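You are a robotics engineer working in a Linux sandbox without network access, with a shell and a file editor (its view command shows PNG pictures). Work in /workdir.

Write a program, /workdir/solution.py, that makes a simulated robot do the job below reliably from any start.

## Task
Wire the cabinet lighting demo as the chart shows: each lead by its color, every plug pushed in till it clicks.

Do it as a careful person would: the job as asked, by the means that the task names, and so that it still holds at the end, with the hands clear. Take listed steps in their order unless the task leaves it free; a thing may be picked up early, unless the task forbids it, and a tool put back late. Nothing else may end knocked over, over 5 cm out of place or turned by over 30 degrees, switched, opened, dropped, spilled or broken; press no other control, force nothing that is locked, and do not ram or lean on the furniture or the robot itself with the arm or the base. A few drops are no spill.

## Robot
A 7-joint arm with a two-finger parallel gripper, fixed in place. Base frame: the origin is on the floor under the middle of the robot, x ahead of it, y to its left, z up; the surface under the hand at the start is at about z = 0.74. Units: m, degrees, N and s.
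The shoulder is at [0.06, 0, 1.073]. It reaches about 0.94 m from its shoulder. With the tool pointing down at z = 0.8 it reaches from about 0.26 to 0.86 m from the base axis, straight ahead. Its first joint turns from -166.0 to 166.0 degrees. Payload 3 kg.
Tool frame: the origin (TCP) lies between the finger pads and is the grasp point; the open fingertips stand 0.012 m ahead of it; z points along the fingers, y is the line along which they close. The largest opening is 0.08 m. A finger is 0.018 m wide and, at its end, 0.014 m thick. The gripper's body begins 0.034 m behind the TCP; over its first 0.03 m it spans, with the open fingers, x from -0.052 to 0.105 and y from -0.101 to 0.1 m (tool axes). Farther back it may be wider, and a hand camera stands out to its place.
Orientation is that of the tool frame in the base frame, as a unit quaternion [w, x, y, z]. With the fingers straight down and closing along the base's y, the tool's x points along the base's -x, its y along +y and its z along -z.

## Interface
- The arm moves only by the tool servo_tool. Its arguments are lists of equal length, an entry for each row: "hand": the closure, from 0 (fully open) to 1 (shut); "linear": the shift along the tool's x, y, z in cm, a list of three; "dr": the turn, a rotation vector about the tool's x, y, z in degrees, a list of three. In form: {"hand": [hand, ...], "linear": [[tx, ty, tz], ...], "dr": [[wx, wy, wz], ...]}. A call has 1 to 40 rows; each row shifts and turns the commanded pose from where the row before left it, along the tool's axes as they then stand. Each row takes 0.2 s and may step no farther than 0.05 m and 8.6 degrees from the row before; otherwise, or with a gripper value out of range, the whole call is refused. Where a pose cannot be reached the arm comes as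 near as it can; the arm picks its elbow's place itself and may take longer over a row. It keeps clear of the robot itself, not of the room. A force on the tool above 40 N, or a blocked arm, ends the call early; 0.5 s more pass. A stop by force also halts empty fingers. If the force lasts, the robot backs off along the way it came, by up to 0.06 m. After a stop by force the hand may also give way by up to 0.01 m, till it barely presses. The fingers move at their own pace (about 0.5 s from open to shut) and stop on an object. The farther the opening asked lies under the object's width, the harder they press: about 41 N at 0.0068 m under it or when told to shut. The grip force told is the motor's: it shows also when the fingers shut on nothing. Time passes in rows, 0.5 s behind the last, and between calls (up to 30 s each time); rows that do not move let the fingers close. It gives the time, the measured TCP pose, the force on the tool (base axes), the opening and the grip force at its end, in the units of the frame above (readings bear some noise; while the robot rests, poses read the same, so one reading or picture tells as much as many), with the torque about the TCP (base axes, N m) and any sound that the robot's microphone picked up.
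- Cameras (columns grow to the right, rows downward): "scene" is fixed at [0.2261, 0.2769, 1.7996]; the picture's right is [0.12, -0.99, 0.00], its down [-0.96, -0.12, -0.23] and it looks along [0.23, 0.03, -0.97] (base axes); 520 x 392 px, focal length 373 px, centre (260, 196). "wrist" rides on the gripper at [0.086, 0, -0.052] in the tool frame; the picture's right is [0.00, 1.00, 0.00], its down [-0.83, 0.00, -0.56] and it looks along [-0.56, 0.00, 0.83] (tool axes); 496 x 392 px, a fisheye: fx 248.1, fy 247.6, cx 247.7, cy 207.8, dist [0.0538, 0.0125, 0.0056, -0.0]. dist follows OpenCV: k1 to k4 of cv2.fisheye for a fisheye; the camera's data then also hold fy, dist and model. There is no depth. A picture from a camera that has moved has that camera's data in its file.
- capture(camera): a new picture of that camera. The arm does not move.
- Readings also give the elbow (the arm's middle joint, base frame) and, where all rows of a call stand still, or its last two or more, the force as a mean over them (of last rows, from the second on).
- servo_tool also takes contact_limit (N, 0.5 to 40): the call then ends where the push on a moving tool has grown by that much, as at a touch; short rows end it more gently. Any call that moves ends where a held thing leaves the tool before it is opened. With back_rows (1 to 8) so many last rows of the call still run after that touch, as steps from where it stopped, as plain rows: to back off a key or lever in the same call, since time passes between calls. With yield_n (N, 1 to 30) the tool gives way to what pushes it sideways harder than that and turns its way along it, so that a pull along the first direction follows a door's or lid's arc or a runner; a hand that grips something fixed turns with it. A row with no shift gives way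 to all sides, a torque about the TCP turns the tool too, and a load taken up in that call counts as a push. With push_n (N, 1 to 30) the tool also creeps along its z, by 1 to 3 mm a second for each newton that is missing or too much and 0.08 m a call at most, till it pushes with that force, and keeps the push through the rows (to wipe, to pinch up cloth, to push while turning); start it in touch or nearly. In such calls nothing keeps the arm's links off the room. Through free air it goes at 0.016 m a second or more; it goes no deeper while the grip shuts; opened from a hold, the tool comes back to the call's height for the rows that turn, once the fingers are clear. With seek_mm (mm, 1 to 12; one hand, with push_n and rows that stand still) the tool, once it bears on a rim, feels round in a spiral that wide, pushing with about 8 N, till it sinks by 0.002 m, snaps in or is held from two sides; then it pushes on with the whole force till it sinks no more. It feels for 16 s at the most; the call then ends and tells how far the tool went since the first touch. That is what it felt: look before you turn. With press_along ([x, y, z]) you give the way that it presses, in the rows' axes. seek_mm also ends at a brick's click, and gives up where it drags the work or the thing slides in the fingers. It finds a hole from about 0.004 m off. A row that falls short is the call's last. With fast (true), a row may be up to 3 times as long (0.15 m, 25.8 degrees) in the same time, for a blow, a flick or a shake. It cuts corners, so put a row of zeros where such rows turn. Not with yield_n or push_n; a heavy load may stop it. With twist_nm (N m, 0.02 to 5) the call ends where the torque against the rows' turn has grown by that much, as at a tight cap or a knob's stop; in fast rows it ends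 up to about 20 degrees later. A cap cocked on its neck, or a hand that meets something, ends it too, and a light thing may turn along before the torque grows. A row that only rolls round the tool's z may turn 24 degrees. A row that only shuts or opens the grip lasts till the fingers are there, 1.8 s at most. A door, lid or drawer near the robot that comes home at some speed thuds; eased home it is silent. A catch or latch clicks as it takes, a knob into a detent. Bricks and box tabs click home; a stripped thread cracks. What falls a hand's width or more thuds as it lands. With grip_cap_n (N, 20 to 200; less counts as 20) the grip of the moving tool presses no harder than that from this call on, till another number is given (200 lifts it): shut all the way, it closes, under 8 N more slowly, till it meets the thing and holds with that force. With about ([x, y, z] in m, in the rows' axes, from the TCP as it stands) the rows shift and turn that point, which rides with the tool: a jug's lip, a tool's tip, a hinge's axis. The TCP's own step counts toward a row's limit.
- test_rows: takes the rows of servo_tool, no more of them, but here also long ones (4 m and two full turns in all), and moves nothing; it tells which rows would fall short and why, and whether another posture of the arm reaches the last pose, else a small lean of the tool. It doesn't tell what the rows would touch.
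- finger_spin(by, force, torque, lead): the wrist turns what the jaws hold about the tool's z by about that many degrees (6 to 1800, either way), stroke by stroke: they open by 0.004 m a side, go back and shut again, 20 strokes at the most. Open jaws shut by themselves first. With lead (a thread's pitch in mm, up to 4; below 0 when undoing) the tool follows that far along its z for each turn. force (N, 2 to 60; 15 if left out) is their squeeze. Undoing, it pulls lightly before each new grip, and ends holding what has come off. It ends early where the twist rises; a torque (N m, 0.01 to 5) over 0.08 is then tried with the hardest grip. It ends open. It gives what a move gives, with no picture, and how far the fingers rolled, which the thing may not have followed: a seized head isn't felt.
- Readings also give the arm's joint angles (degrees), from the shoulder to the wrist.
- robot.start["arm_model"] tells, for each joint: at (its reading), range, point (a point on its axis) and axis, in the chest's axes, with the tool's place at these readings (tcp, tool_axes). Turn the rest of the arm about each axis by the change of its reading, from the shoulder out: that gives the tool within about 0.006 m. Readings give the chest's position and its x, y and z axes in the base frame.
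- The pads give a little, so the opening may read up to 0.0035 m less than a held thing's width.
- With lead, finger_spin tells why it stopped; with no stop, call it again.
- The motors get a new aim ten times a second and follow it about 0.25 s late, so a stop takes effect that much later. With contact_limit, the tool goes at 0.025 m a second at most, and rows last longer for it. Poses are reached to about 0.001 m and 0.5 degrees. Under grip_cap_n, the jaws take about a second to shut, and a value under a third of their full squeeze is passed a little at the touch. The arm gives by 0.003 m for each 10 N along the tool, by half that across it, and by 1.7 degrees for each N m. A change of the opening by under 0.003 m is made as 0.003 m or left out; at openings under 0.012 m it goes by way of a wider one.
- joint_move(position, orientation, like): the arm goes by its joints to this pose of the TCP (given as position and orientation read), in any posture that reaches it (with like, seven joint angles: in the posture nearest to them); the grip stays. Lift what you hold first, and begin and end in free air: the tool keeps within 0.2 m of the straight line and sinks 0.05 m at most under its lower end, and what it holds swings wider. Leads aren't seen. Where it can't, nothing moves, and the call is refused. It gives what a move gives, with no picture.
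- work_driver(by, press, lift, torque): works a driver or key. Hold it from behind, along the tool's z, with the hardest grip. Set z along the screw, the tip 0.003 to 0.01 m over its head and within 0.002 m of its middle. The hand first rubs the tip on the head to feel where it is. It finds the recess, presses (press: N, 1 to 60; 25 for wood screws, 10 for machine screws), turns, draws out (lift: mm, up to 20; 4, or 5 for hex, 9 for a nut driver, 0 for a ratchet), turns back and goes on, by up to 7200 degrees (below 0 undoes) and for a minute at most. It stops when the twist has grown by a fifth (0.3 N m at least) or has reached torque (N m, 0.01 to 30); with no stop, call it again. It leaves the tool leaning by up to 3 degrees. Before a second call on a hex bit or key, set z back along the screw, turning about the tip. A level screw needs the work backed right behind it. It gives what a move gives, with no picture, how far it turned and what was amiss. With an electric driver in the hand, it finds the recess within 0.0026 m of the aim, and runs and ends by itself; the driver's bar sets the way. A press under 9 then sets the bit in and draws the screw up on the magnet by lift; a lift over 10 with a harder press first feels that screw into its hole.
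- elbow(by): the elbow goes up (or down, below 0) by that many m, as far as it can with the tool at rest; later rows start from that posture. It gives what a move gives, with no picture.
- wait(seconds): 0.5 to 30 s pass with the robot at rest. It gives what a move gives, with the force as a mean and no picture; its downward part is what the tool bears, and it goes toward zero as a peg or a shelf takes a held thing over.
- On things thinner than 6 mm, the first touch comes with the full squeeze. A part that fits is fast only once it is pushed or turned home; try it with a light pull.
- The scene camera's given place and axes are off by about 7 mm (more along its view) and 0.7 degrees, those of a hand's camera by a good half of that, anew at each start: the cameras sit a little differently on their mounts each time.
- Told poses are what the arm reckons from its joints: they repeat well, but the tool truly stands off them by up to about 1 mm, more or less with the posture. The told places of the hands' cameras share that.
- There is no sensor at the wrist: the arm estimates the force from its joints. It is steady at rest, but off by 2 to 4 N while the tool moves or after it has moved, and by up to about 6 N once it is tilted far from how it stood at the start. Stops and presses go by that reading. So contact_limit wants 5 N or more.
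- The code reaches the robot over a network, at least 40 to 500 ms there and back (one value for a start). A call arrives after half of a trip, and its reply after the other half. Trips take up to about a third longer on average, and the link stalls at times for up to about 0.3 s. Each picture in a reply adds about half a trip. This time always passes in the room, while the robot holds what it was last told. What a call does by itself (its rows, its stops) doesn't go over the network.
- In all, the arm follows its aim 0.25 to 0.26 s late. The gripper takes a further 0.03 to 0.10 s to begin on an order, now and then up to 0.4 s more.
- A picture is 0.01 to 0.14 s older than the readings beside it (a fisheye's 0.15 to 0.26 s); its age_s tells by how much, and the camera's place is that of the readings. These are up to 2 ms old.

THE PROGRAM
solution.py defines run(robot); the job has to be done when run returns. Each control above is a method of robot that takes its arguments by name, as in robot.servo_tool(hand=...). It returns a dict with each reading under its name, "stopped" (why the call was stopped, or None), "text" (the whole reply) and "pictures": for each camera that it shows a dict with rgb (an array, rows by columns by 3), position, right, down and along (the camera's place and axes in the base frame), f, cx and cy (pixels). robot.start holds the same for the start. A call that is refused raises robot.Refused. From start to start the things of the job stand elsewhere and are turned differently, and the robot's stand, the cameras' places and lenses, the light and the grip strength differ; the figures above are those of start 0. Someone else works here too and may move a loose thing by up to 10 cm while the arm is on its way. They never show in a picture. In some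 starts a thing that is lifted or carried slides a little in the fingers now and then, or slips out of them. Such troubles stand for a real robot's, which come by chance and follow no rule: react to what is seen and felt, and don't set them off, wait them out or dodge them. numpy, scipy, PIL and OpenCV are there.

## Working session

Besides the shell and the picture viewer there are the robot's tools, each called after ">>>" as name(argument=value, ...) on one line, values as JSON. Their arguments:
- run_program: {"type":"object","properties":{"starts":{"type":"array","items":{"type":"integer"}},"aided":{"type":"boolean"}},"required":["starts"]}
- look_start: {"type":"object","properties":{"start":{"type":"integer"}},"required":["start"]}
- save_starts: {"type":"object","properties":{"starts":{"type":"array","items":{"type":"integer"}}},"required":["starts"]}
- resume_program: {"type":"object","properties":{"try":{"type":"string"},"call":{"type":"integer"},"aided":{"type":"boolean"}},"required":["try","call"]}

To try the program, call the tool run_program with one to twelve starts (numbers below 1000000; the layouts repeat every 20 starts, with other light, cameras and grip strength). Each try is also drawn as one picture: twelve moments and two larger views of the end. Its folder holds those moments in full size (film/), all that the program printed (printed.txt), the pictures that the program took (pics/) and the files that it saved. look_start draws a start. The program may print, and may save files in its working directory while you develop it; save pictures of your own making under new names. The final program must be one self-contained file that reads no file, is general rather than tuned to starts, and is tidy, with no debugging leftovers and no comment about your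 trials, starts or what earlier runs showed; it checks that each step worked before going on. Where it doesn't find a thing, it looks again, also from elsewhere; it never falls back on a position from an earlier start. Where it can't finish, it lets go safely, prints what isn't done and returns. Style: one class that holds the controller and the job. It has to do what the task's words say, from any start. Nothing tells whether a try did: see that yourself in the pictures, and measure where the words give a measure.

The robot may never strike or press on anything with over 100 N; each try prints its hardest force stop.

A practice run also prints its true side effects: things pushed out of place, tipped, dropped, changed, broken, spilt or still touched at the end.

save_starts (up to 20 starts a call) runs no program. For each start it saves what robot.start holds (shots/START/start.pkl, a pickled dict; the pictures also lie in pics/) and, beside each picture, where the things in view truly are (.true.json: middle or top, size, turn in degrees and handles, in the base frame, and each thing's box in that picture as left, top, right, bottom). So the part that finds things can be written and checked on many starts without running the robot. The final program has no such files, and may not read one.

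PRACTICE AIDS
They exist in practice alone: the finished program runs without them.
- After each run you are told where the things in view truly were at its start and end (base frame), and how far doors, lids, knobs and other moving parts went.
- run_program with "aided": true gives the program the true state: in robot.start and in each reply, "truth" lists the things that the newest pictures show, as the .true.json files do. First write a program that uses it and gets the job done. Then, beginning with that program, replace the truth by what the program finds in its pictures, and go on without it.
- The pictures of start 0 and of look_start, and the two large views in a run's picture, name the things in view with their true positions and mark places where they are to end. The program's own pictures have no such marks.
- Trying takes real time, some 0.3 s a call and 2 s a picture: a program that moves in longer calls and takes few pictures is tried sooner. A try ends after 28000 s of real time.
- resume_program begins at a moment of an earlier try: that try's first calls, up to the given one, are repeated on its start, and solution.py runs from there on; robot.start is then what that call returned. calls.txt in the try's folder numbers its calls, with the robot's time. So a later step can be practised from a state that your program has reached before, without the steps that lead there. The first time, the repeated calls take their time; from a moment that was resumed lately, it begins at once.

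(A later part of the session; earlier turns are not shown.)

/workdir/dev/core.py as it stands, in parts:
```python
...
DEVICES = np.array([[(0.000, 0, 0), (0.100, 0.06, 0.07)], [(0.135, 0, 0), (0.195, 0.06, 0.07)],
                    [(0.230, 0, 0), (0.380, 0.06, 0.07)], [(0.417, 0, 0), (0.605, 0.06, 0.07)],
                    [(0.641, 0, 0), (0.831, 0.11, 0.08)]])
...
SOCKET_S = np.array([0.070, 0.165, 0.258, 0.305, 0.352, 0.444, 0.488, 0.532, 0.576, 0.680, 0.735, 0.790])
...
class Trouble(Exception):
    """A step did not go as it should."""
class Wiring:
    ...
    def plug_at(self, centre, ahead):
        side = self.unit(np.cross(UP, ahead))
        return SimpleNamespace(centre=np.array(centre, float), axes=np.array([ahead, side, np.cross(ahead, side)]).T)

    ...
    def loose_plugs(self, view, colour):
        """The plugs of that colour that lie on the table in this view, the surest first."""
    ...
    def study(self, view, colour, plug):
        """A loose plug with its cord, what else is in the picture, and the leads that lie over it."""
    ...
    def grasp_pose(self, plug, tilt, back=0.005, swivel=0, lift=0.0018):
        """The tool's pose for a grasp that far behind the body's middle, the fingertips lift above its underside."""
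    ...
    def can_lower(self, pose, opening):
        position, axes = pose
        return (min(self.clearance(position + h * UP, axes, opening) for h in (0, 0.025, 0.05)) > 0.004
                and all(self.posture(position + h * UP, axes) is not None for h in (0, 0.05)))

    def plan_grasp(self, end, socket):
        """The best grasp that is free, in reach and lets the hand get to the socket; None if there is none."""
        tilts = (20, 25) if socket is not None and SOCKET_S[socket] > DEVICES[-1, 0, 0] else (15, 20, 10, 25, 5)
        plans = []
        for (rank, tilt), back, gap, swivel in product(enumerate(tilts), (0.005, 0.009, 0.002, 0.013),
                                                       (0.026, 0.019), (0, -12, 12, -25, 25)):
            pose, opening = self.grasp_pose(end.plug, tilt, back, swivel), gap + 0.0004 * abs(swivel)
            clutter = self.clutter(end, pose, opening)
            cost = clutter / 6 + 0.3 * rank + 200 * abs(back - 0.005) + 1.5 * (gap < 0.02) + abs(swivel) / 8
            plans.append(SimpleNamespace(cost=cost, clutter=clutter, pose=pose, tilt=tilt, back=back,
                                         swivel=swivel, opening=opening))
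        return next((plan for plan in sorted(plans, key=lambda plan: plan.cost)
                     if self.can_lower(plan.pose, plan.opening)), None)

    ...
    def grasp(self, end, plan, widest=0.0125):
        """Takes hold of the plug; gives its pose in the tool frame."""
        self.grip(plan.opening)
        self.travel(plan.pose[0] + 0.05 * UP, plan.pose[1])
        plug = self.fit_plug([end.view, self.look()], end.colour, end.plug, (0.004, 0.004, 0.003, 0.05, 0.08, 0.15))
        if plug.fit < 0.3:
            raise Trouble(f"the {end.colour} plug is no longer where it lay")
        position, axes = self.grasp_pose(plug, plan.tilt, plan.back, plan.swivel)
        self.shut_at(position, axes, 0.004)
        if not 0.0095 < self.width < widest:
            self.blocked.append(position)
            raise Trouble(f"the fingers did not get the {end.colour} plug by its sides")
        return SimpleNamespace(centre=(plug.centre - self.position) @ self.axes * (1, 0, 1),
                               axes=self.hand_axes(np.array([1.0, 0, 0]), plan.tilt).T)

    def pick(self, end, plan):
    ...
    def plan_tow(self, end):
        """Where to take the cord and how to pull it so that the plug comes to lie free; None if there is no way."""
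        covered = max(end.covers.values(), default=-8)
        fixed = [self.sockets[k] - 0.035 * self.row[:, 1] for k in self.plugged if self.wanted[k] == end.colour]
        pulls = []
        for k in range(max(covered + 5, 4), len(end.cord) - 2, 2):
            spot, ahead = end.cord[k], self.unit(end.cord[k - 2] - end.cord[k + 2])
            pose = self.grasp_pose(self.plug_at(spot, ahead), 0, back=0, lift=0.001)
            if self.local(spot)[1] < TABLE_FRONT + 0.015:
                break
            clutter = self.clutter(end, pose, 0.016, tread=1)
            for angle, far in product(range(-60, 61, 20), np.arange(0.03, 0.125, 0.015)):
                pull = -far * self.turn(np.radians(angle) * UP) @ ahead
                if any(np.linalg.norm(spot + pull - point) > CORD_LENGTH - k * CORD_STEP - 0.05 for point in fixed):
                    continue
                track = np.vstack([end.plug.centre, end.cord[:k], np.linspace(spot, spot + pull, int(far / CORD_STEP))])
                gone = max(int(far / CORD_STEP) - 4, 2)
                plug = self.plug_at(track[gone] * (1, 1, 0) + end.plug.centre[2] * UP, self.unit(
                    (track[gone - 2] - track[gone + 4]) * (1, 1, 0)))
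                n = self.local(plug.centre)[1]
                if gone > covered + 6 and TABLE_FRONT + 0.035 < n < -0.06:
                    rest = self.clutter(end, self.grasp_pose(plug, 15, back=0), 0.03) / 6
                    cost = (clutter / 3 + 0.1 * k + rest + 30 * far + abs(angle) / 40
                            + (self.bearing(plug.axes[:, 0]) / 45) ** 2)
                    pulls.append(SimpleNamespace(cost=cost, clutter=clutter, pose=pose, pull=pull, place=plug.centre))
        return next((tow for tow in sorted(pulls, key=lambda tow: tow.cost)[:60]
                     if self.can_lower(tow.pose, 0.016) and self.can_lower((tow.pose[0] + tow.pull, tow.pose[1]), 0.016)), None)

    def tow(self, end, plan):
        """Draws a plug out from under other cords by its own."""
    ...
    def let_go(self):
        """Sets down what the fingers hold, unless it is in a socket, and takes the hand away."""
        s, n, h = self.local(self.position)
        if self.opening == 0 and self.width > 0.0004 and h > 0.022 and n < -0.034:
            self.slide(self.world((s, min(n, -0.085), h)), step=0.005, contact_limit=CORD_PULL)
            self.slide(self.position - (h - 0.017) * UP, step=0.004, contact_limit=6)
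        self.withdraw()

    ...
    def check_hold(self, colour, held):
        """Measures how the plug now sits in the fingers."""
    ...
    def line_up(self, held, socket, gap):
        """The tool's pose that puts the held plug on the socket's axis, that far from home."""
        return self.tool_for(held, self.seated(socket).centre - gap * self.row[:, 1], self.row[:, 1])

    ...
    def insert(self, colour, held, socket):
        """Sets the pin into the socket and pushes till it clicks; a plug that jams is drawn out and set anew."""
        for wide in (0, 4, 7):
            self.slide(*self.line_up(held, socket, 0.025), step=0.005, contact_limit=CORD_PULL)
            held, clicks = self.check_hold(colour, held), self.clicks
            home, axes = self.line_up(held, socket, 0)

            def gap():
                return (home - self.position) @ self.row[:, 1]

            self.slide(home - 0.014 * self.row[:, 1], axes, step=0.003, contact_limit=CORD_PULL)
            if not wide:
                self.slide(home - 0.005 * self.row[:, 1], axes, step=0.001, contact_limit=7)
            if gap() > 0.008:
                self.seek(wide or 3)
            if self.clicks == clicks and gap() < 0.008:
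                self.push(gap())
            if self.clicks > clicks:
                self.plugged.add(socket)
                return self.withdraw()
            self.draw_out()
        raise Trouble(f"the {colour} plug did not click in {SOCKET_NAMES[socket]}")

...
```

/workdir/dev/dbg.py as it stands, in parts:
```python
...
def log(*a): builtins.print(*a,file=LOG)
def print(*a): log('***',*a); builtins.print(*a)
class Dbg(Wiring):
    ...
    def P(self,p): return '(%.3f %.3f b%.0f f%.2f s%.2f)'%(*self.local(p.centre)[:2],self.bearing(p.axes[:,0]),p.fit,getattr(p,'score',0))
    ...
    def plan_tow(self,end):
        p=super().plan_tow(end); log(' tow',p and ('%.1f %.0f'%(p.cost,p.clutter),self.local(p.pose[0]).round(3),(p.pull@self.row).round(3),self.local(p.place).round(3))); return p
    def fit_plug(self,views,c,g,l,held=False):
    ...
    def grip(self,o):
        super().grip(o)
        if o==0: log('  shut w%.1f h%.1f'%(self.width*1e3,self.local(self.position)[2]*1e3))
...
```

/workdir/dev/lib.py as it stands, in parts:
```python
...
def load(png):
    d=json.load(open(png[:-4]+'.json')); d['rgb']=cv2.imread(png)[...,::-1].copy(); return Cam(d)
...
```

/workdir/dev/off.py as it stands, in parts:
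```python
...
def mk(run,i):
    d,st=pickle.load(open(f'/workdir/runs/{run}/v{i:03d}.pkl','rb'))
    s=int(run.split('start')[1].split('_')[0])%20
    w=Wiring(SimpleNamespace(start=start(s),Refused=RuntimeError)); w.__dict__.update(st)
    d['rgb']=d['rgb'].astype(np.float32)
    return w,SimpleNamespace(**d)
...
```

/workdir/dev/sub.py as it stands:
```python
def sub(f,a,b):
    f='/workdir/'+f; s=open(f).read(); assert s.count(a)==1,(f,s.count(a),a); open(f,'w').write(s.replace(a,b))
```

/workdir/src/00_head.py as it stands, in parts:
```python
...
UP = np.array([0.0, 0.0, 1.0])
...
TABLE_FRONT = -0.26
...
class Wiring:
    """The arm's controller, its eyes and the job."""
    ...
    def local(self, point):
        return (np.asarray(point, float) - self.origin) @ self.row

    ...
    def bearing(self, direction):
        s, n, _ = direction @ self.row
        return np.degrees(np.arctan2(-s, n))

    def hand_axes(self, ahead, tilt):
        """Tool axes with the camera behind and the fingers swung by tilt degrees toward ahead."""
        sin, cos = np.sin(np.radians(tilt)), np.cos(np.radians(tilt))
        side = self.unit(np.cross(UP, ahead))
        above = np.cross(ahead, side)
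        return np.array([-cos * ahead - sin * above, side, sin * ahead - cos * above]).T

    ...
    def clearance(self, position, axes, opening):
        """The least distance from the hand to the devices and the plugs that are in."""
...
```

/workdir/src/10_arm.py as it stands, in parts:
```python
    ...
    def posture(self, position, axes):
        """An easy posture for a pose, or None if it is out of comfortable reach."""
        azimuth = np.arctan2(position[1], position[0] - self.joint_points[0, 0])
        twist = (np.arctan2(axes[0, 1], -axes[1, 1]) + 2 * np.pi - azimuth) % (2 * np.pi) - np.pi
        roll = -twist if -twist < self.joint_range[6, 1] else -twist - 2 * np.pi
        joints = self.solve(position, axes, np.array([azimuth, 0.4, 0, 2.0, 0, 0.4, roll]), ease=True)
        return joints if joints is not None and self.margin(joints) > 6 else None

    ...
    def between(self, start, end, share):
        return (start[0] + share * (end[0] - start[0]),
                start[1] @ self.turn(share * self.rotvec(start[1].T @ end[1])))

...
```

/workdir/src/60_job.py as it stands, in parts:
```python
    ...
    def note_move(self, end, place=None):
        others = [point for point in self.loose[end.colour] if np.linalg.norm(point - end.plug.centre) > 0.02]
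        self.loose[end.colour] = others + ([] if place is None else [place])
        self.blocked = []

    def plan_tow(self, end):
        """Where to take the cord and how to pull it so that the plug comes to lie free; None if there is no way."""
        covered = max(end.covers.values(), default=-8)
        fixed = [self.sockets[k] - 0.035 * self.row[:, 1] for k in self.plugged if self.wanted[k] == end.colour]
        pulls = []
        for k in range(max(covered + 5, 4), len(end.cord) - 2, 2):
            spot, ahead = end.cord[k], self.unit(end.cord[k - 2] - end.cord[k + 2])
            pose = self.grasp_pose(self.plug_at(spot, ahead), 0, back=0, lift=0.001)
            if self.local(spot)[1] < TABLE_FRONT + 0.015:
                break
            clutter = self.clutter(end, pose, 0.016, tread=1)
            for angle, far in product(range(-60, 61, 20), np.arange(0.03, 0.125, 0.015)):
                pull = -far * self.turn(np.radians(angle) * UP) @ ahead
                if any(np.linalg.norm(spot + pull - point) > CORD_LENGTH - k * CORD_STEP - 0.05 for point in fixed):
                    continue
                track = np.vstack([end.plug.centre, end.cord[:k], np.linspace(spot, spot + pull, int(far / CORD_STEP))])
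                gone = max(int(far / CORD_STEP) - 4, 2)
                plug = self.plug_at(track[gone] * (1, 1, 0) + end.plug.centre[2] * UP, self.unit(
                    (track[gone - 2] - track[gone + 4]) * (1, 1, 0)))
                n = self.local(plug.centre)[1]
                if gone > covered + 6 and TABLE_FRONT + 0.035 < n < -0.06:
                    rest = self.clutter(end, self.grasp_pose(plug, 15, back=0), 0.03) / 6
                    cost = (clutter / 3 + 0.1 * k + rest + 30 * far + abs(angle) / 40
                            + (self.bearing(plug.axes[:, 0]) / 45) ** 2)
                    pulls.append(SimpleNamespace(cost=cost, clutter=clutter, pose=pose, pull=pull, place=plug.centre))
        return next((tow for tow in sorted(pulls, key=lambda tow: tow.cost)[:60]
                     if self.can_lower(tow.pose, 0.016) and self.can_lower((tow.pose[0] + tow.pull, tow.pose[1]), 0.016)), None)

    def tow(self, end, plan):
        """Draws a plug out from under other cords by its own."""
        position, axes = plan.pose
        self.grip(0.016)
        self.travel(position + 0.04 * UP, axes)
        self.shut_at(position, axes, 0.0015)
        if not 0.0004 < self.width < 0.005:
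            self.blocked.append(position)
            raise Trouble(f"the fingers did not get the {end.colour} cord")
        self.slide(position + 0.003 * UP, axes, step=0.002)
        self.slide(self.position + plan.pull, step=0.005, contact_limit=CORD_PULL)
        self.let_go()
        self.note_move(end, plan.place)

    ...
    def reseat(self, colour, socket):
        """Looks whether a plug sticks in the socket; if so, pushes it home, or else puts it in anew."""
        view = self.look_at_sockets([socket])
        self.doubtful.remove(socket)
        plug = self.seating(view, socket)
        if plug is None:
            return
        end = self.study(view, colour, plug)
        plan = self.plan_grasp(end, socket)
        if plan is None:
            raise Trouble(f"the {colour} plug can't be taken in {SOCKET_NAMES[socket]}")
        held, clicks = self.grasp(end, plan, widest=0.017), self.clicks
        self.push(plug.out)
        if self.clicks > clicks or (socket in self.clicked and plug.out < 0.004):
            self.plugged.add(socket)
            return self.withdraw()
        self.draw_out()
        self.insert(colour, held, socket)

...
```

View /workdir/dev/g.png

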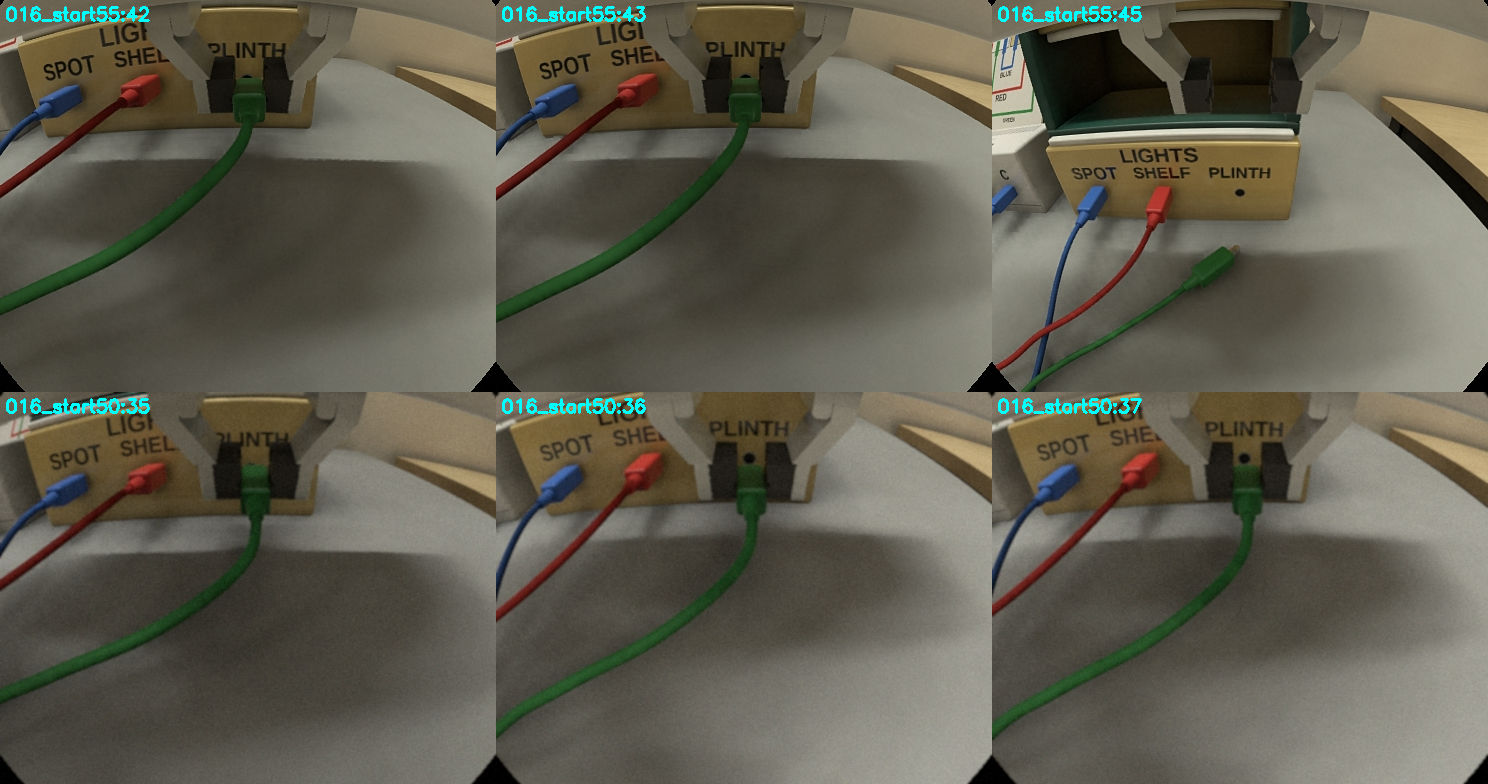

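```bash
cd /workdir/dev; cat off.py; cat > t1.py <<'E'
from off import *
for run,i in (('016_start55',42),('016_start55',43),('016_start50',35),('016_start50',36),('016_start50',37),('016_start50',42)):
    w,v=mk(run,i); P,A=v.tool
    held,h,c=pickle.load(open(f'/workdir/runs/{run}/h{i:03d}.pkl','rb'))
    print(run,i,P.round(3),w.local(P).round(3),'tilt',np.degrees(np.arcsin(A[:,2]@w.row[:,1])).round(1), 'range',np.degrees(w.joint_range).round(0).tolist() if i==42 else '')
    for gap in (0.025,0.01,0,-0.007):
        pose=w.line_up(h,11,gap); q=w.posture(*pose)
        print('  ',gap,np.linalg.norm(pose[0]-[0.06,0,1.073]).round(3),'tilt',np.degrees(np.arcsin(pose[1][:,2]@w.row[:,1])).round(1),None if q is None else np.degrees(q).round(0),'clear',round(w.clearance(*pose,0.011),4))
E
python3 t1.py
```

```text
from lib import *
import core
from core import *
def mk(run,i):
    d,st=pickle.load(open(f'/workdir/runs/{run}/v{i:03d}.pkl','rb'))
    s=int(run.split('start')[1].split('_')[0])%20
    w=Wiring(SimpleNamespace(start=start(s),Refused=RuntimeError)); w.__dict__.update(st)
    d['rgb']=d['rgb'].astype(np.float32)
    return w,SimpleNamespace(**d)
def u8(im): return np.clip(im,0,255).astype(np.uint8)
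def truth(s):
    T={}
    for c in ['scene','wrist']:
        for t in json.load(open(f'/workdir/shots/{s%20}/pics/000_{c}.true.json'))['things']:
            if 'plug' in t['name']: T[(t['name'].split()[0],tuple(t['centre']))]=t['yaw']+90
    return T
def draw(w,v,plugs,k=2,im=None):
    if im is None: im=np.ascontiguousarray(up(u8(v.rgb),k))
    for p in plugs:
        C=np.array(list(product((-1,1),repeat=3)))*BODY
        px=(w.project(v,p.centre+C@p.axes.T)+0.5)*k-0.5
        for a in range(8):
            for b in range(a):
                if bin(a^b).count('1')==1: cv2.line(im,tuple((px[a]*8).round().astype(int)),tuple((px[b]*8).round().astype(int)),(255,255,255),1,cv2.LINE_AA,3)
        t=(w.project(v,p.centre+0.024*p.axes[:,0])+0.5)*k-0.5
        cv2.circle(im,tuple(t.round().astype(int)),2,(0,255,255),-1)
    return im
016_start55 42 [0.883 0.132 0.78 ] [ 0.791 -0.044  0.04 ] tilt 20.3 range [[-164.0, 164.0], [-99.0, 99.0], [-164.0, 164.0], [6.0, 174.0], [-164.0, 164.0], [-33.0, 179.0], [-209.0, 119.0]]
   0.025 0.884 tilt 19.8 [  3.  72.   9.  51.   7.  42. -45.] clear 0.0201
   0.01 0.895 tilt 19.8 [  5.  78.   8.  39.   7.  47. -44.] clear 0.0067
   0 0.903 tilt 19.8 None clear 0.0
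   -0.007 0.908 tilt 19.8 None clear 0.0
016_start55 43 [0.884 0.134 0.78 ] [ 0.79  -0.042  0.04 ] tilt 19.8 range 
   0.025 0.884 tilt 19.7 [  3.  72.   9.  50.   7.  42. -45.] clear 0.0202
   0.01 0.895 tilt 19.7 [  5.  79.   8.  38.   7.  48. -44.] clear 0.0064
   0 0.903 tilt 19.7 None clear 0.0
   -0.007 0.909 tilt 19.7 None clear 0.0
016_start50 35 [0.878 0.056 0.781] [ 0.791 -0.049  0.041] tilt 19.9 range 
   0.025 0.87 tilt 10.3 [  1.  74.   4.  43.   4.  55. -45.] clear 0.0152
   0.01 0.881 tilt 10.3 None clear 0.0002
   0 0.888 tilt 10.3 None clear 0.0
   -0.007 0.893 tilt 10.3 None clear 0.0
016_start50 36 [0.879 0.059 0.783] [ 0.789 -0.047  0.043] tilt 10.1 range 
   0.025 0.869 tilt 11.2 [  1.  73.   5.  46.   4.  53. -45.] clear 0.0172
   0.01 0.88 tilt 11.2 None clear 0.0022
   0 0.887 tilt 11.2 None clear 0.0
   -0.007 0.892 tilt 11.2 None clear 0.0
016_start50 37 [0.877 0.057 0.783] [ 0.789 -0.049  0.043] tilt 11.2 range 
   0.025 0.869 tilt 10.5 [  1.  74.   4.  45.   4.  54. -45.] clear 0.017
   0.01 0.88 tilt 10.5 None clear 0.002
   0 0.887 tilt 10.5 None clear 0.0
   -0.007 0.892 tilt 10.5 None clear 0.0
016_start50 42 [0.881 0.061 0.781] [ 0.79  -0.044  0.041] tilt 20.0 range [[-164.0, 164.0], [-99.0, 99.0], [-164.0, 164.0], [6.0, 174.0], [-164.0, 164.0], [-33.0, 179.0], [-209.0, 119.0]]
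   0.025 0.874 tilt 19.2 [ -3.  70.   9.  55.   7.  42. -50.] clear 0.0201
   0.01 0.885 tilt 19.2 [ -1.  74.   9.  46.   7.  46. -49.] clear 0.0056
   0 0.892 tilt 19.2 [  0.  79.   8.  38.   7.  50. -48.] clear 0.0
   -0.007 0.897 tilt 19.2 None clear 0.0
```

```bash
cd /workdir/dev; cat > t1.py <<'E'
from off import *
import glob,re
seen={}
for d in sorted(glob.glob('/workdir/runs/01[0156]_start*')):
    s=int(d.split('start')[1]); run=d.split('/')[-1]
    try: w,v=mk(run,14)
    except Exception as e: continue
    out=[]
    for k in (11,0):
      for tilt in ((15,20,25,28) if k==11 else (5,15,25)):
        held=SimpleNamespace(axes=w.hand_axes(np.array([1.,0,0]),tilt).T)
        pl=w.plug_at(np.array([0.5,0,0.746]),np.array([1.,0,0])); P,A=w.grasp_pose(pl,tilt); held.centre=(pl.centre-P)@A
        best=None
        for gap in np.arange(0.03,-0.031,-0.002):
            if w.posture(*w.line_up(held,k,gap)) is None: break
            best=gap
        out.append(None if best is None else round(-best*1e3))
    seen.setdefault(s%20,[]).append((s,w.origin[:2].round(3).tolist(),out))
for k in sorted(seen): print(k,*seen[k])
E
python3 t1.py
```

```text
0 (0, [0.318, 0.614], [30, 30, 30, 30, 30, 30, 30]) (20, [0.318, 0.616], [30, 30, 30, 30, 30, 30, 30])
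1 (1, [0.247, 0.687], [30, 30, 30, 30, 30, 30, 30]) (21, [0.246, 0.685], [30, 30, 30, 30, 30, 30, 30])
2 (2, [0.246, 0.684], [30, 30, 30, 30, 30, 30, 30]) (42, [0.25, 0.685], [30, 30, 30, 30, 30, 30, 30])
3 (3, [0.353, 0.723], [-16, -4, 8, 16, 30, 30, 30]) (23, [0.352, 0.721], [-14, 0, 10, 18, 30, 30, 30])
4 (4, [0.351, 0.65], [-4, 8, 20, 26, 30, 30, 30]) (44, [0.353, 0.65], [-8, 4, 16, 24, 30, 30, 30])
5 (5, [0.353, 0.652], [-6, 8, 20, 26, 30, 30, 30]) (25, [0.351, 0.649], [-6, 8, 20, 26, 30, 30, 30])
6 (6, [0.316, 0.758], [20, 30, 30, 30, 30, 30, 30]) (46, [0.319, 0.757], [18, 30, 30, 30, 30, 30, 30])
7 (7, [0.355, 0.721], [-16, -4, 8, 14, 30, 30, 30]) (47, [0.354, 0.723], [-16, -2, 10, 16, 30, 30, 30])
8 (28, [0.353, 0.652], [-6, 6, 18, 26, 30, 30, 30]) (48, [0.354, 0.651], [-8, 6, 18, 24, 30, 30, 30])
9 (29, [0.282, 0.652], [30, 30, 30, 30, 30, 30, 30])
10 (30, [0.352, 0.65], [-6, 8, 22, 26, 30, 30, 30]) (50, [0.354, 0.65], [-8, 4, 16, 24, 30, 30, 30])
11 (11, [0.282, 0.722], [30, 30, 30, 30, 30, 30, 30]) (51, [0.284, 0.72], [30, 30, 30, 30, 30, 30, 30])
12 (12, [0.355, 0.651], [-10, 4, 16, 22, 30, 30, 30]) (32, [0.353, 0.648], [-6, 8, 22, 26, 30, 30, 30])
13 (13, [0.354, 0.581], [-8, 6, 18, 24, 30, 30, 30]) (33, [0.354, 0.58], [-10, 4, 16, 24, 30, 30, 30])
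14 (14, [0.282, 0.649], [30, 30, 30, 30, 30, 30, 30]) (54, [0.281, 0.649], [30, 30, 30, 30, 30, 30, 30])
15 (15, [0.352, 0.721], [-14, -2, 10, 16, 30, 30, 30]) (55, [0.355, 0.722], [-20, -6, 6, 12, 30, 30, 30])
16 (16, [0.354, 0.651], [-8, 6, 18, 24, 30, 30, 30]) (56, [0.354, 0.65], [-8, 4, 16, 24, 30, 30, 30])
17 (17, [0.283, 0.721], [30, 30, 30, 30, 30, 30, 30]) (37, [0.283, 0.721], [30, 30, 30, 30, 30, 30, 30]) (37, [0.283, 0.722], [30, 30, 30, 30, 30, 30, 30]) (57, [0.282, 0.721], [30, 30, 30, 30, 30, 30, 30])
18 (18, [0.353, 0.651], [-6, 6, 18, 24, 30, 30, 30]) (38, [0.353, 0.652], [-8, 6, 18, 24, 30, 30, 30])
19 (39, [0.316, 0.615], [30, 30, 30, 30, 30, 30, 30])
```

```bash
cd /workdir/dev; cat tr.py; cat > t1.py <<'E'
from off import *
w,v=mk('016_start55',47)
pl=w.loose_plugs(v,'green')[0]; end=w.study(v,'green',pl)
print(w.local(pl.centre),w.bearing(pl.axes[:,0]))
for tilt in (5,10,15,20,25):
  for sw in (0,12,25,35,45):
    pose=w.grasp_pose(pl,tilt,0.009,sw); op=0.026+0.0004*sw
    print(tilt,sw,'b%.0f'%w.bearing(-pose[1][:,0]),[round(w.clearance(pose[0]+h*UP,pose[1],op)*1e3,1) for h in (0,0.025,0.05)],[w.posture(pose[0]+h*UP,pose[1]) is not None for h in (0,0.05)])
E
python3 t1.py
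```

```text
from off import *
import sys,time
def show(w,v,cols,k=2):
    im=np.ascontiguousarray(up(u8(v.rgb),k))
    for c in cols:
        for p in w.loose_plugs(v,c):
            t=time.time(); e=w.study(v,c,p); t1=time.time(); g=w.plan_grasp(e,None); t2=time.time(); tow=w.plan_tow(e) if (e.covers or g is None or g.clutter>30) else None
            print(c,w.local(p.centre).round(3),'b%.0f fit %.2f sc %.2f'%(w.bearing(p.axes[:,0]),p.fit,p.score),len(e.cord),e.covers,g and round(g.clutter),tow and round(tow.cost,1),'%.1f %.1f %.1f'%(t1-t,t2-t1,time.time()-t2))
            draw(w,v,[p],k,im)
            px=lambda P:((w.project(v,P)+0.5)*k).astype(int)
            for q in px(e.cord): cv2.circle(im,tuple(q),1,(255,255,255),-1)
            if tow:
                a=tow.pose[0]-0.01*UP; cv2.arrowedLine(im,tuple(px(a)),tuple(px(a+tow.pull)),(0,0,0),2); cv2.circle(im,tuple(px(tow.place)),6,(0,0,0),2)
    return np.ascontiguousarray(im[::-1,::-1])
if __name__=='__main__':
    ims=[]
    for a in sys.argv[1:]:
        r,i,cs=a.split(':'); w,v=mk(r,int(i)); w.opening=0.024
        ims.append(show(w,v,[c for c in HUES if c[0] in cs]))
    save('g.png',cv2.resize(grid(ims,2),None,fx=0.75,fy=0.75,interpolation=cv2.INTER_AREA))
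[ 0.7734281  -0.04775355  0.00594705] -44.20886621541447
5 0 b-44 [np.float64(0.0), np.float64(0.0), np.float64(0.0)] [True, True]
5 12 b-32 [np.float64(0.0), np.float64(0.0), np.float64(0.0)] [True, True]
5 25 b-19 [np.float64(0.0), np.float64(0.0), np.float64(6.2)] [True, True]
5 35 b-9 [np.float64(0.0), np.float64(0.0), np.float64(14.6)] [True, True]
5 45 b1 [np.float64(4.1), np.float64(4.1), np.float64(16.4)] [False, True]
10 0 b-44 [np.float64(0.0), np.float64(0.0), np.float64(0.0)] [True, True]
10 12 b-32 [np.float64(0.0), np.float64(0.0), np.float64(0.0)] [True, True]
10 25 b-19 [np.float64(0.0), np.float64(0.0), np.float64(11.4)] [True, True]
10 35 b-9 [np.float64(0.0), np.float64(0.0), np.float64(17.6)] [True, True]
10 45 b1 [np.float64(3.2), np.float64(3.2), np.float64(18.3)] [True, True]
15 0 b-44 [np.float64(0.0), np.float64(0.0), np.float64(0.0)] [True, True]
15 12 b-32 [np.float64(0.0), np.float64(0.0), np.float64(0.0)] [True, True]
15 25 b-19 [np.float64(0.0), np.float64(0.0), np.float64(16.8)] [True, True]
15 35 b-9 [np.float64(0.0), np.float64(0.0), np.float64(18.0)] [True, True]
15 45 b1 [np.float64(2.3), np.float64(2.3), np.float64(19.7)] [True, True]
20 0 b-44 [np.float64(0.0), np.float64(0.0), np.float64(0.0)] [True, True]
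20 12 b-32 [np.float64(0.0), np.float64(0.0), np.float64(2.2)] [True, True]
20 25 b-19 [np.float64(0.0), np.float64(0.0), np.float64(16.6)] [True, True]
20 35 b-9 [np.float64(0.0), np.float64(0.0), np.float64(18.4)] [True, True]
20 45 b1 [np.float64(1.6), np.float64(1.6), np.float64(20.8)] [True, True]
25 0 b-44 [np.float64(0.0), np.float64(0.0), np.float64(0.0)] [True, True]
25 12 b-32 [np.float64(0.0), np.float64(0.3), np.float64(6.0)] [True, True]
25 25 b-19 [np.float64(0.0), np.float64(0.0), np.float64(16.0)] [True, True]
25 35 b-9 [np.float64(0.0), np.float64(0.0), np.float64(18.9)] [True, True]
25 45 b1 [np.float64(0.9), np.float64(0.9), np.float64(21.0)] [True, True]
```

```bash
cd /workdir; sed -n 268,282p runs/016_start55/calls.txt; ls runs/016_start55/ | grep -v pkl; ls runs/016_start55/film; grep -h "seek\|push" runs/016_start*/log.txt | wc -l; for r in runs/01[56]_start*; do grep -h -A5 "take.*-> [0-9]" $r/log.txt | awk '/take/{split($0,a,"-> "); split(a[2],b," "); k=b[1]} /STOP/{if ($0 ~ /-0.0(2[5-9]|3)[0-9]* +0.0[34]/) print k, "rim"} /push|seek/{print k,"any"}' ; done | sort -n | uniq -c
```

```text
268 482.5 s servo_tool
269 492.4 s servo_tool
270 494.3 s servo_tool
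271 496.4 s servo_tool
272 499.0 s servo_tool
273 501.1 s servo_tool
274 502.4 s servo_tool
275 504.5 s servo_tool
276 505.8 s joint_move
277 506.9 s wait
278 507.1 s capture
279 508.5 s joint_move
280 509.7 s joint_move
281 510.9 s wait
282 511.0 s capture
calls.txt
film
film.png
log.txt
pics
printed.txt
solution.py
00_0s.png
01_38s.png
02_92s.png
03_135s.png
04_189s.png
05_266s.png
06_414s.png
07_585s.png
08_722s.png
09_847s.png
10_1043s.png
11_1209s.png
158
     21 0 any
      7 0 rim
     20 1 any
      6 1 rim
     23 2 any
      5 2 rim
     23 3 any
      3 3 rim
     21 4 any
      3 4 rim
     22 5 any
      2 5 rim
     22 6 any
      5 6 rim
     22 7 any
      6 7 rim
     24 8 any
      3 8 rim
     23 9 any
      4 9 rim
     22 10 any
      9 10 rim
     24 11 any
      7 11 rim
```

```bash
cd /workdir; cat > /tmp/e.py <<'E'
import sys; sys.path.insert(0,'dev')
from sub import sub
sub('src/60_job.py','''    def plan_grasp(self, end, socket):
        """The best grasp that is free, in reach and lets the hand get to the socket; None if there is none."""
        tilts = (20, 25) if socket is not None and SOCKET_S[socket] > DEVICES[-1, 0, 0] else (15, 20, 10, 25, 5)
        plans = []
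        for (rank, tilt), back, gap, swivel in product(enumerate(tilts), (0.005, 0.009, 0.002, 0.013),
                                                       (0.026, 0.019), (0, -12, 12, -25, 25)):
            pose, opening = self.grasp_pose(end.plug, tilt, back, swivel), gap + 0.0004 * abs(swivel)
            clutter = self.clutter(end, pose, opening)
            cost = clutter / 6 + 0.3 * rank + 200 * abs(back - 0.005) + 1.5 * (gap < 0.02) + abs(swivel) / 8
            plans.append(SimpleNamespace(cost=cost, clutter=clutter, pose=pose, tilt=tilt, back=back,
                                         swivel=swivel, opening=opening))
''','''    def hold_of(self, plug, position, axes, tilt):
        """The plug's pose in the tool frame once the fingers, at this pose, have centred and squared it."""
        return SimpleNamespace(centre=(plug.centre - position) @ axes * (1, 0, 1),
                               axes=self.hand_axes(np.array([1.0, 0, 0]), tilt).T)

    def can_plug(self, held, socket, spare):
        """Whether the hand leans clear of the device, and the arm reaches that far past home, with the plug so held."""
        position, axes = self.line_up(held, socket, -spare)
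        tilt = np.degrees(np.arcsin(axes[:, 2] @ self.row[:, 1]))
        least = (12 if SOCKET_S[socket] > DEVICES[-1, 0, 0] else 1) + 600 * spare
        return least < tilt < 36 and self.posture(position, axes) is not None

    def plan_grasp(self, end, socket):
        """The best grasp that is free, in reach and lets the hand get to the socket; None if there is none."""
        plans = []
        for (rank, tilt), back in product(enumerate((15, 20, 10, 25, 5)), (0.005, 0.009, 0.002, 0.013)):
            held = self.hold_of(end.plug, *self.grasp_pose(end.plug, tilt, back), tilt)
            if socket is not None and not self.can_plug(held, socket, 0.006):
                continue
            tight = socket is not None and not self.can_plug(held, socket, 0.01)
            for gap, swivel in product((0.026, 0.019), (0, -12, 12, -25, 25)):
                pose, opening = self.grasp_pose(end.plug, tilt, back, swivel), gap + 0.0004 * abs(swivel)
                clutter = self.clutter(end, pose, opening)
                cost = (clutter / 6 + 0.3 * rank + 200 * abs(back - 0.005) + 1.5 * (gap < 0.02) + abs(swivel) / 8
                        + 2 * tight)
                plans.append(SimpleNamespace(cost=cost, clutter=clutter, pose=pose, tilt=tilt, back=back,
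                                             swivel=swivel, opening=opening))
''')
sub('src/60_job.py','''        return SimpleNamespace(centre=(plug.centre - self.position) @ self.axes * (1, 0, 1),
                               axes=self.hand_axes(np.array([1.0, 0, 0]), plan.tilt).T)
''','''        return self.hold_of(plug, self.position, self.axes, plan.tilt)
''')
sub('src/60_job.py','''            clutter = self.clutter(end, pose, 0.016, tread=1)
''','''            if not self.can_lower(pose, 0.016):
                continue
            clutter = self.clutter(end, pose, 0.016, tread=1)
''')
sub('src/60_job.py','''        return next((tow for tow in sorted(pulls, key=lambda tow: tow.cost)[:60]
                     if self.can_lower(tow.pose, 0.016) and self.can_lower((tow.pose[0] + tow.pull, tow.pose[1]), 0.016)), None)
''','''        return next((tow for tow in sorted(pulls, key=lambda tow: tow.cost)
                     if self.can_lower((tow.pose[0] + tow.pull, tow.pose[1]), 0.016)), None)
''')
sub('src/60_job.py','''            held, clicks = self.check_hold(colour, held), self.clicks
''','''            held, clicks = self.check_hold(colour, held), self.clicks
            if not self.can_plug(held, socket, 0):
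                raise Trouble(f"the {colour} plug sits too askew in the fingers")
''')
sub('src/60_job.py','min(n, -0.085)','min(n, -0.1)')
E
python3 /tmp/e.py; ./build.sh dev/t_run.py; cat build.sh; cd dev; cat core.py | head -5; python3 tr.py 016_start55:47:g 016_start55:40:g; cat t_run.py
```

```text
#!/bin/bash
# usage: build.sh [dev tail file]
cd /workdir
if [ -n "$1" ]; then cat src/[0-8]*.py dev/dbg.py $1 > solution.py; else cat src/*.py > solution.py; fi
cat src/[0-8]*.py > dev/core.py
python3 -m py_compile solution.py
"""Wires the cabinet lighting demo: six leads, twelve plugs, each pushed in till it clicks.

Places are given in the base frame, or in the frame of the row of devices: s runs along the
row from the driver's left end, n into the devices from their fronts, h up from the table.
A plug's frame has its origin in the middle of the body, x toward the pin and z up.
green [ 0.773 -0.048  0.006] b-44 fit 0.91 sc 0.99 25 {} None 50.7 0.0 0.4 0.1
green [ 0.63  -0.098  0.006] b-9 fit 0.87 sc 1.00 40 {} 0 None 0.0 0.1 0.0

def run(robot):
    t=time.time(); w=Dbg(robot); w.run(); log('real %.0f cpu %.0f'%(time.time()-t,time.process_time()))
```

View /workdir/dev/g.png

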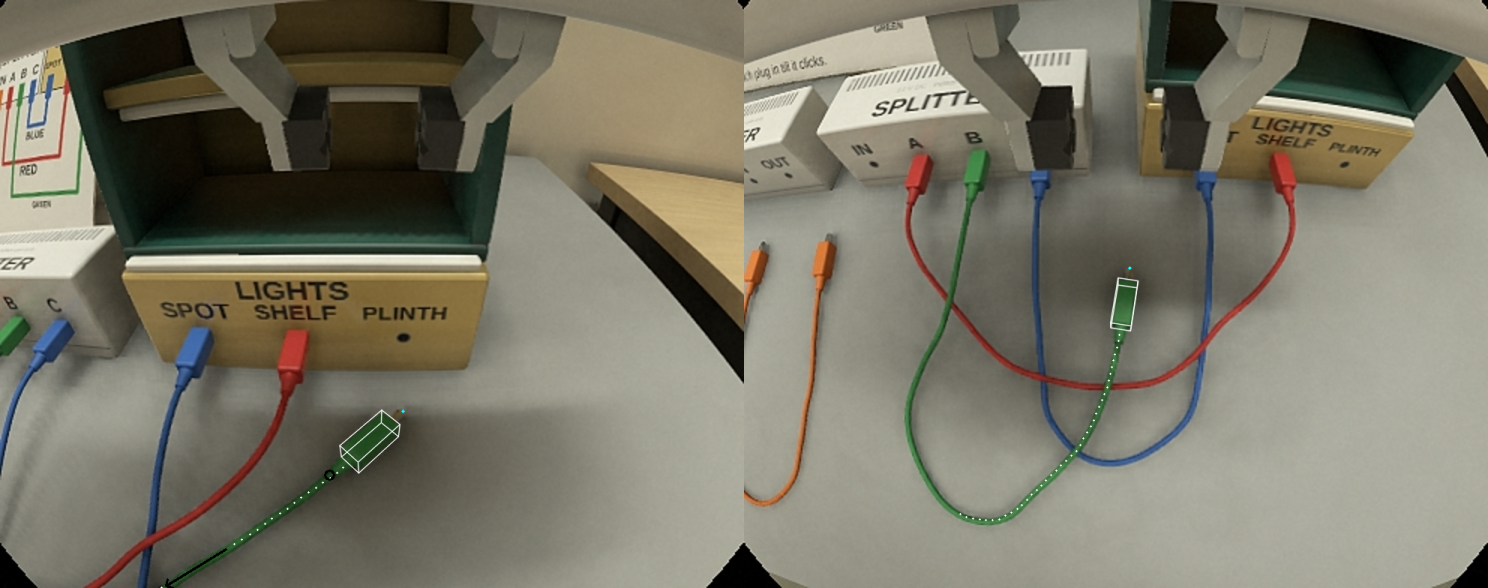

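```bash
cd /workdir; cat > /tmp/e.py <<'E'
import sys; sys.path.insert(0,'dev')
from sub import sub
sub('src/60_job.py','''            pose = self.grasp_pose(self.plug_at(spot, ahead), 0, back=0, lift=0.001)
            if self.local(spot)[1] < TABLE_FRONT + 0.015:
                break
            if not self.can_lower(pose, 0.016):
                continue
''','''            if self.local(spot)[1] < TABLE_FRONT + 0.015:
                break
            poses = (self.grasp_pose(self.plug_at(spot, way), 0, 0, swivel, 0.001)
                     for swivel in (0, -20, 20) for way in (ahead, -ahead))
            pose = next((pose for pose in poses if self.can_lower(pose, 0.016)), None)
            if pose is None:
                continue
''')
sub('src/60_job.py','''pull=pull, place=plug.centre))
        return next((tow for tow in sorted(pulls, key=lambda tow: tow.cost)
                     if self.can_lower((tow.pose[0] + tow.pull, tow.pose[1]), 0.016)), None)
''','''pull=pull, plug=plug))
        return next((tow for tow in sorted(pulls, key=lambda tow: tow.cost)
                     if self.can_lower((tow.pose[0] + tow.pull, tow.pose[1]), 0.016)
                     and any(self.can_lower(self.grasp_pose(tow.plug, 15, swivel=swivel), 0.04)
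                             for swivel in (0, -25, 25))), None)
''')
sub('src/60_job.py','self.note_move(end, plan.place)','self.note_move(end, plan.plug.centre)')
sub('src/60_job.py','''        plan = self.plan_grasp(end, socket)
        pinned =''','''        plan = self.plan_grasp(end, socket)
        if plan is None and socket is not None:
            plan, socket, s = self.plan_grasp(end, None), None, self.local(end.plug.centre)[0]
        pinned =''')
sub('dev/dbg.py','self.local(p.place)','self.local(p.plug.centre)')
sub('dev/tr.py','tow.place','tow.plug.centre')
E
python3 /tmp/e.py
cat > dev/t_drop.py <<'E'

class Drop(Dbg):
    rng=None; drops=0
    def carry(self,position,axes):
        if self.rng is None: self.rng=np.random.default_rng(int(abs(self.origin[0])*1e7)%100000)
        if self.drops<4 and self.rng.random()<0.3:
            self.drops+=1; share=self.rng.choice([0.0,0.4,0.8,1.0,1.0])
            if share: super().carry(*self.between((self.position,self.axes),(position,axes),share))
            log('DROP at',share,self.local(self.position).round(3))
            Wiring.grip(self,0.03); self.robot.wait(seconds=0.5); Wiring.grip(self,0)
            raise Trouble('dropped on purpose')
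        return super().carry(position,axes)
def run(robot):
    t=time.time(); w=Drop(robot); w.run(); log('real %.0f cpu %.0f'%(time.time()-t,time.process_time()))
E
./build.sh dev/t_drop.py; cd dev; python3 tr.py 016_start55:47:g 016_start46:75:p; cat > t1.py <<'E'
from off import *
w,v=mk('016_start55',40)
pl=w.loose_plugs(v,'green')[0]; end=w.study(v,'green',pl)
for k in range(12):
    p=w.plan_grasp(end,k); print(k,p.tilt,p.back,p.cost)
E
python3 t1.py
```

```text
green [ 0.773 -0.048  0.006] b-44 fit 0.91 sc 0.99 25 {} None 36.4 0.0 0.4 0.3
purple [ 0.252 -0.085  0.006] b-15 fit 0.49 sc 0.64 40 {'yellow': np.int64(22)} 108 None 0.0 0.1 0.0
0 15 0.005 0.0
1 15 0.005 0.0
2 15 0.005 0.0
3 15 0.005 0.0
4 15 0.005 0.0
5 15 0.005 0.0
6 15 0.005 0.0
7 15 0.005 0.0
8 15 0.005 0.0
9 20 0.005 0.3
10 20 0.005 0.3
11 25 0.009 1.6999999999999997
```

```bash
cd /workdir; cat > /tmp/e.py <<'E'
import sys; sys.path.insert(0,'dev')
from sub import sub
sub('src/60_job.py','''            poses = (self.grasp_pose(self.plug_at(spot, way), 0, 0, swivel, 0.001)
                     for swivel in (0, -20, 20) for way in (ahead, -ahead))
''','''            piece = self.plug_at(spot, ahead if abs(self.bearing(ahead)) < 90 else -ahead)
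            poses = (self.grasp_pose(piece, 0, 0, swivel, 0.001) for swivel in (0, -20, 20))
''')
sub('src/60_job.py','''                n = self.local(plug.centre)[1]
                if gone > covered + 6 and TABLE_FRONT + 0.035 < n < -0.06:
                    rest = self.clutter(end, self.grasp_pose(plug, 15, back=0), 0.03) / 6
                    cost = (clutter / 3 + 0.1 * k + rest + 30 * far + abs(angle) / 40
                            + (self.bearing(plug.axes[:, 0]) / 45) ** 2)
''','''                if TABLE_FRONT + 0.035 < self.local(plug.centre)[1] < -0.06:
                    rest = self.clutter(end, self.grasp_pose(plug, 15, back=0), 0.03) / 6
                    still_under = max(covered + 7 - gone, 0)
                    cost = (clutter / 3 + 0.1 * k + rest + 30 * far + abs(angle) / 40 + still_under / 2
                            + 12 * (still_under > 0) + (self.bearing(plug.axes[:, 0]) / 45) ** 2)
''')
E
python3 /tmp/e.py;./build.sh dev/t_drop.py; cd dev; python3 tr.py 016_start55:47:g 016_start46:75:p 016_start46:79:p 016_start46:81:p
```

```text
green [ 0.773 -0.048  0.006] b-44 fit 0.91 sc 0.99 25 {} None 36.4 0.0 0.4 0.2
purple [ 0.252 -0.085  0.006] b-15 fit 0.49 sc 0.64 40 {'yellow': np.int64(22)} 108 40.6 0.0 0.1 0.1
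purple [ 0.155 -0.097  0.006] b29 fit 0.38 sc 0.63 40 {'yellow': np.int64(11)} 169 6.3 0.0 0.1 0.2
purple [ 0.197 -0.109  0.006] b3 fit 0.87 sc 0.97 40 {'yellow': np.int64(10)} 31 5.4 0.0 0.1 0.2
```

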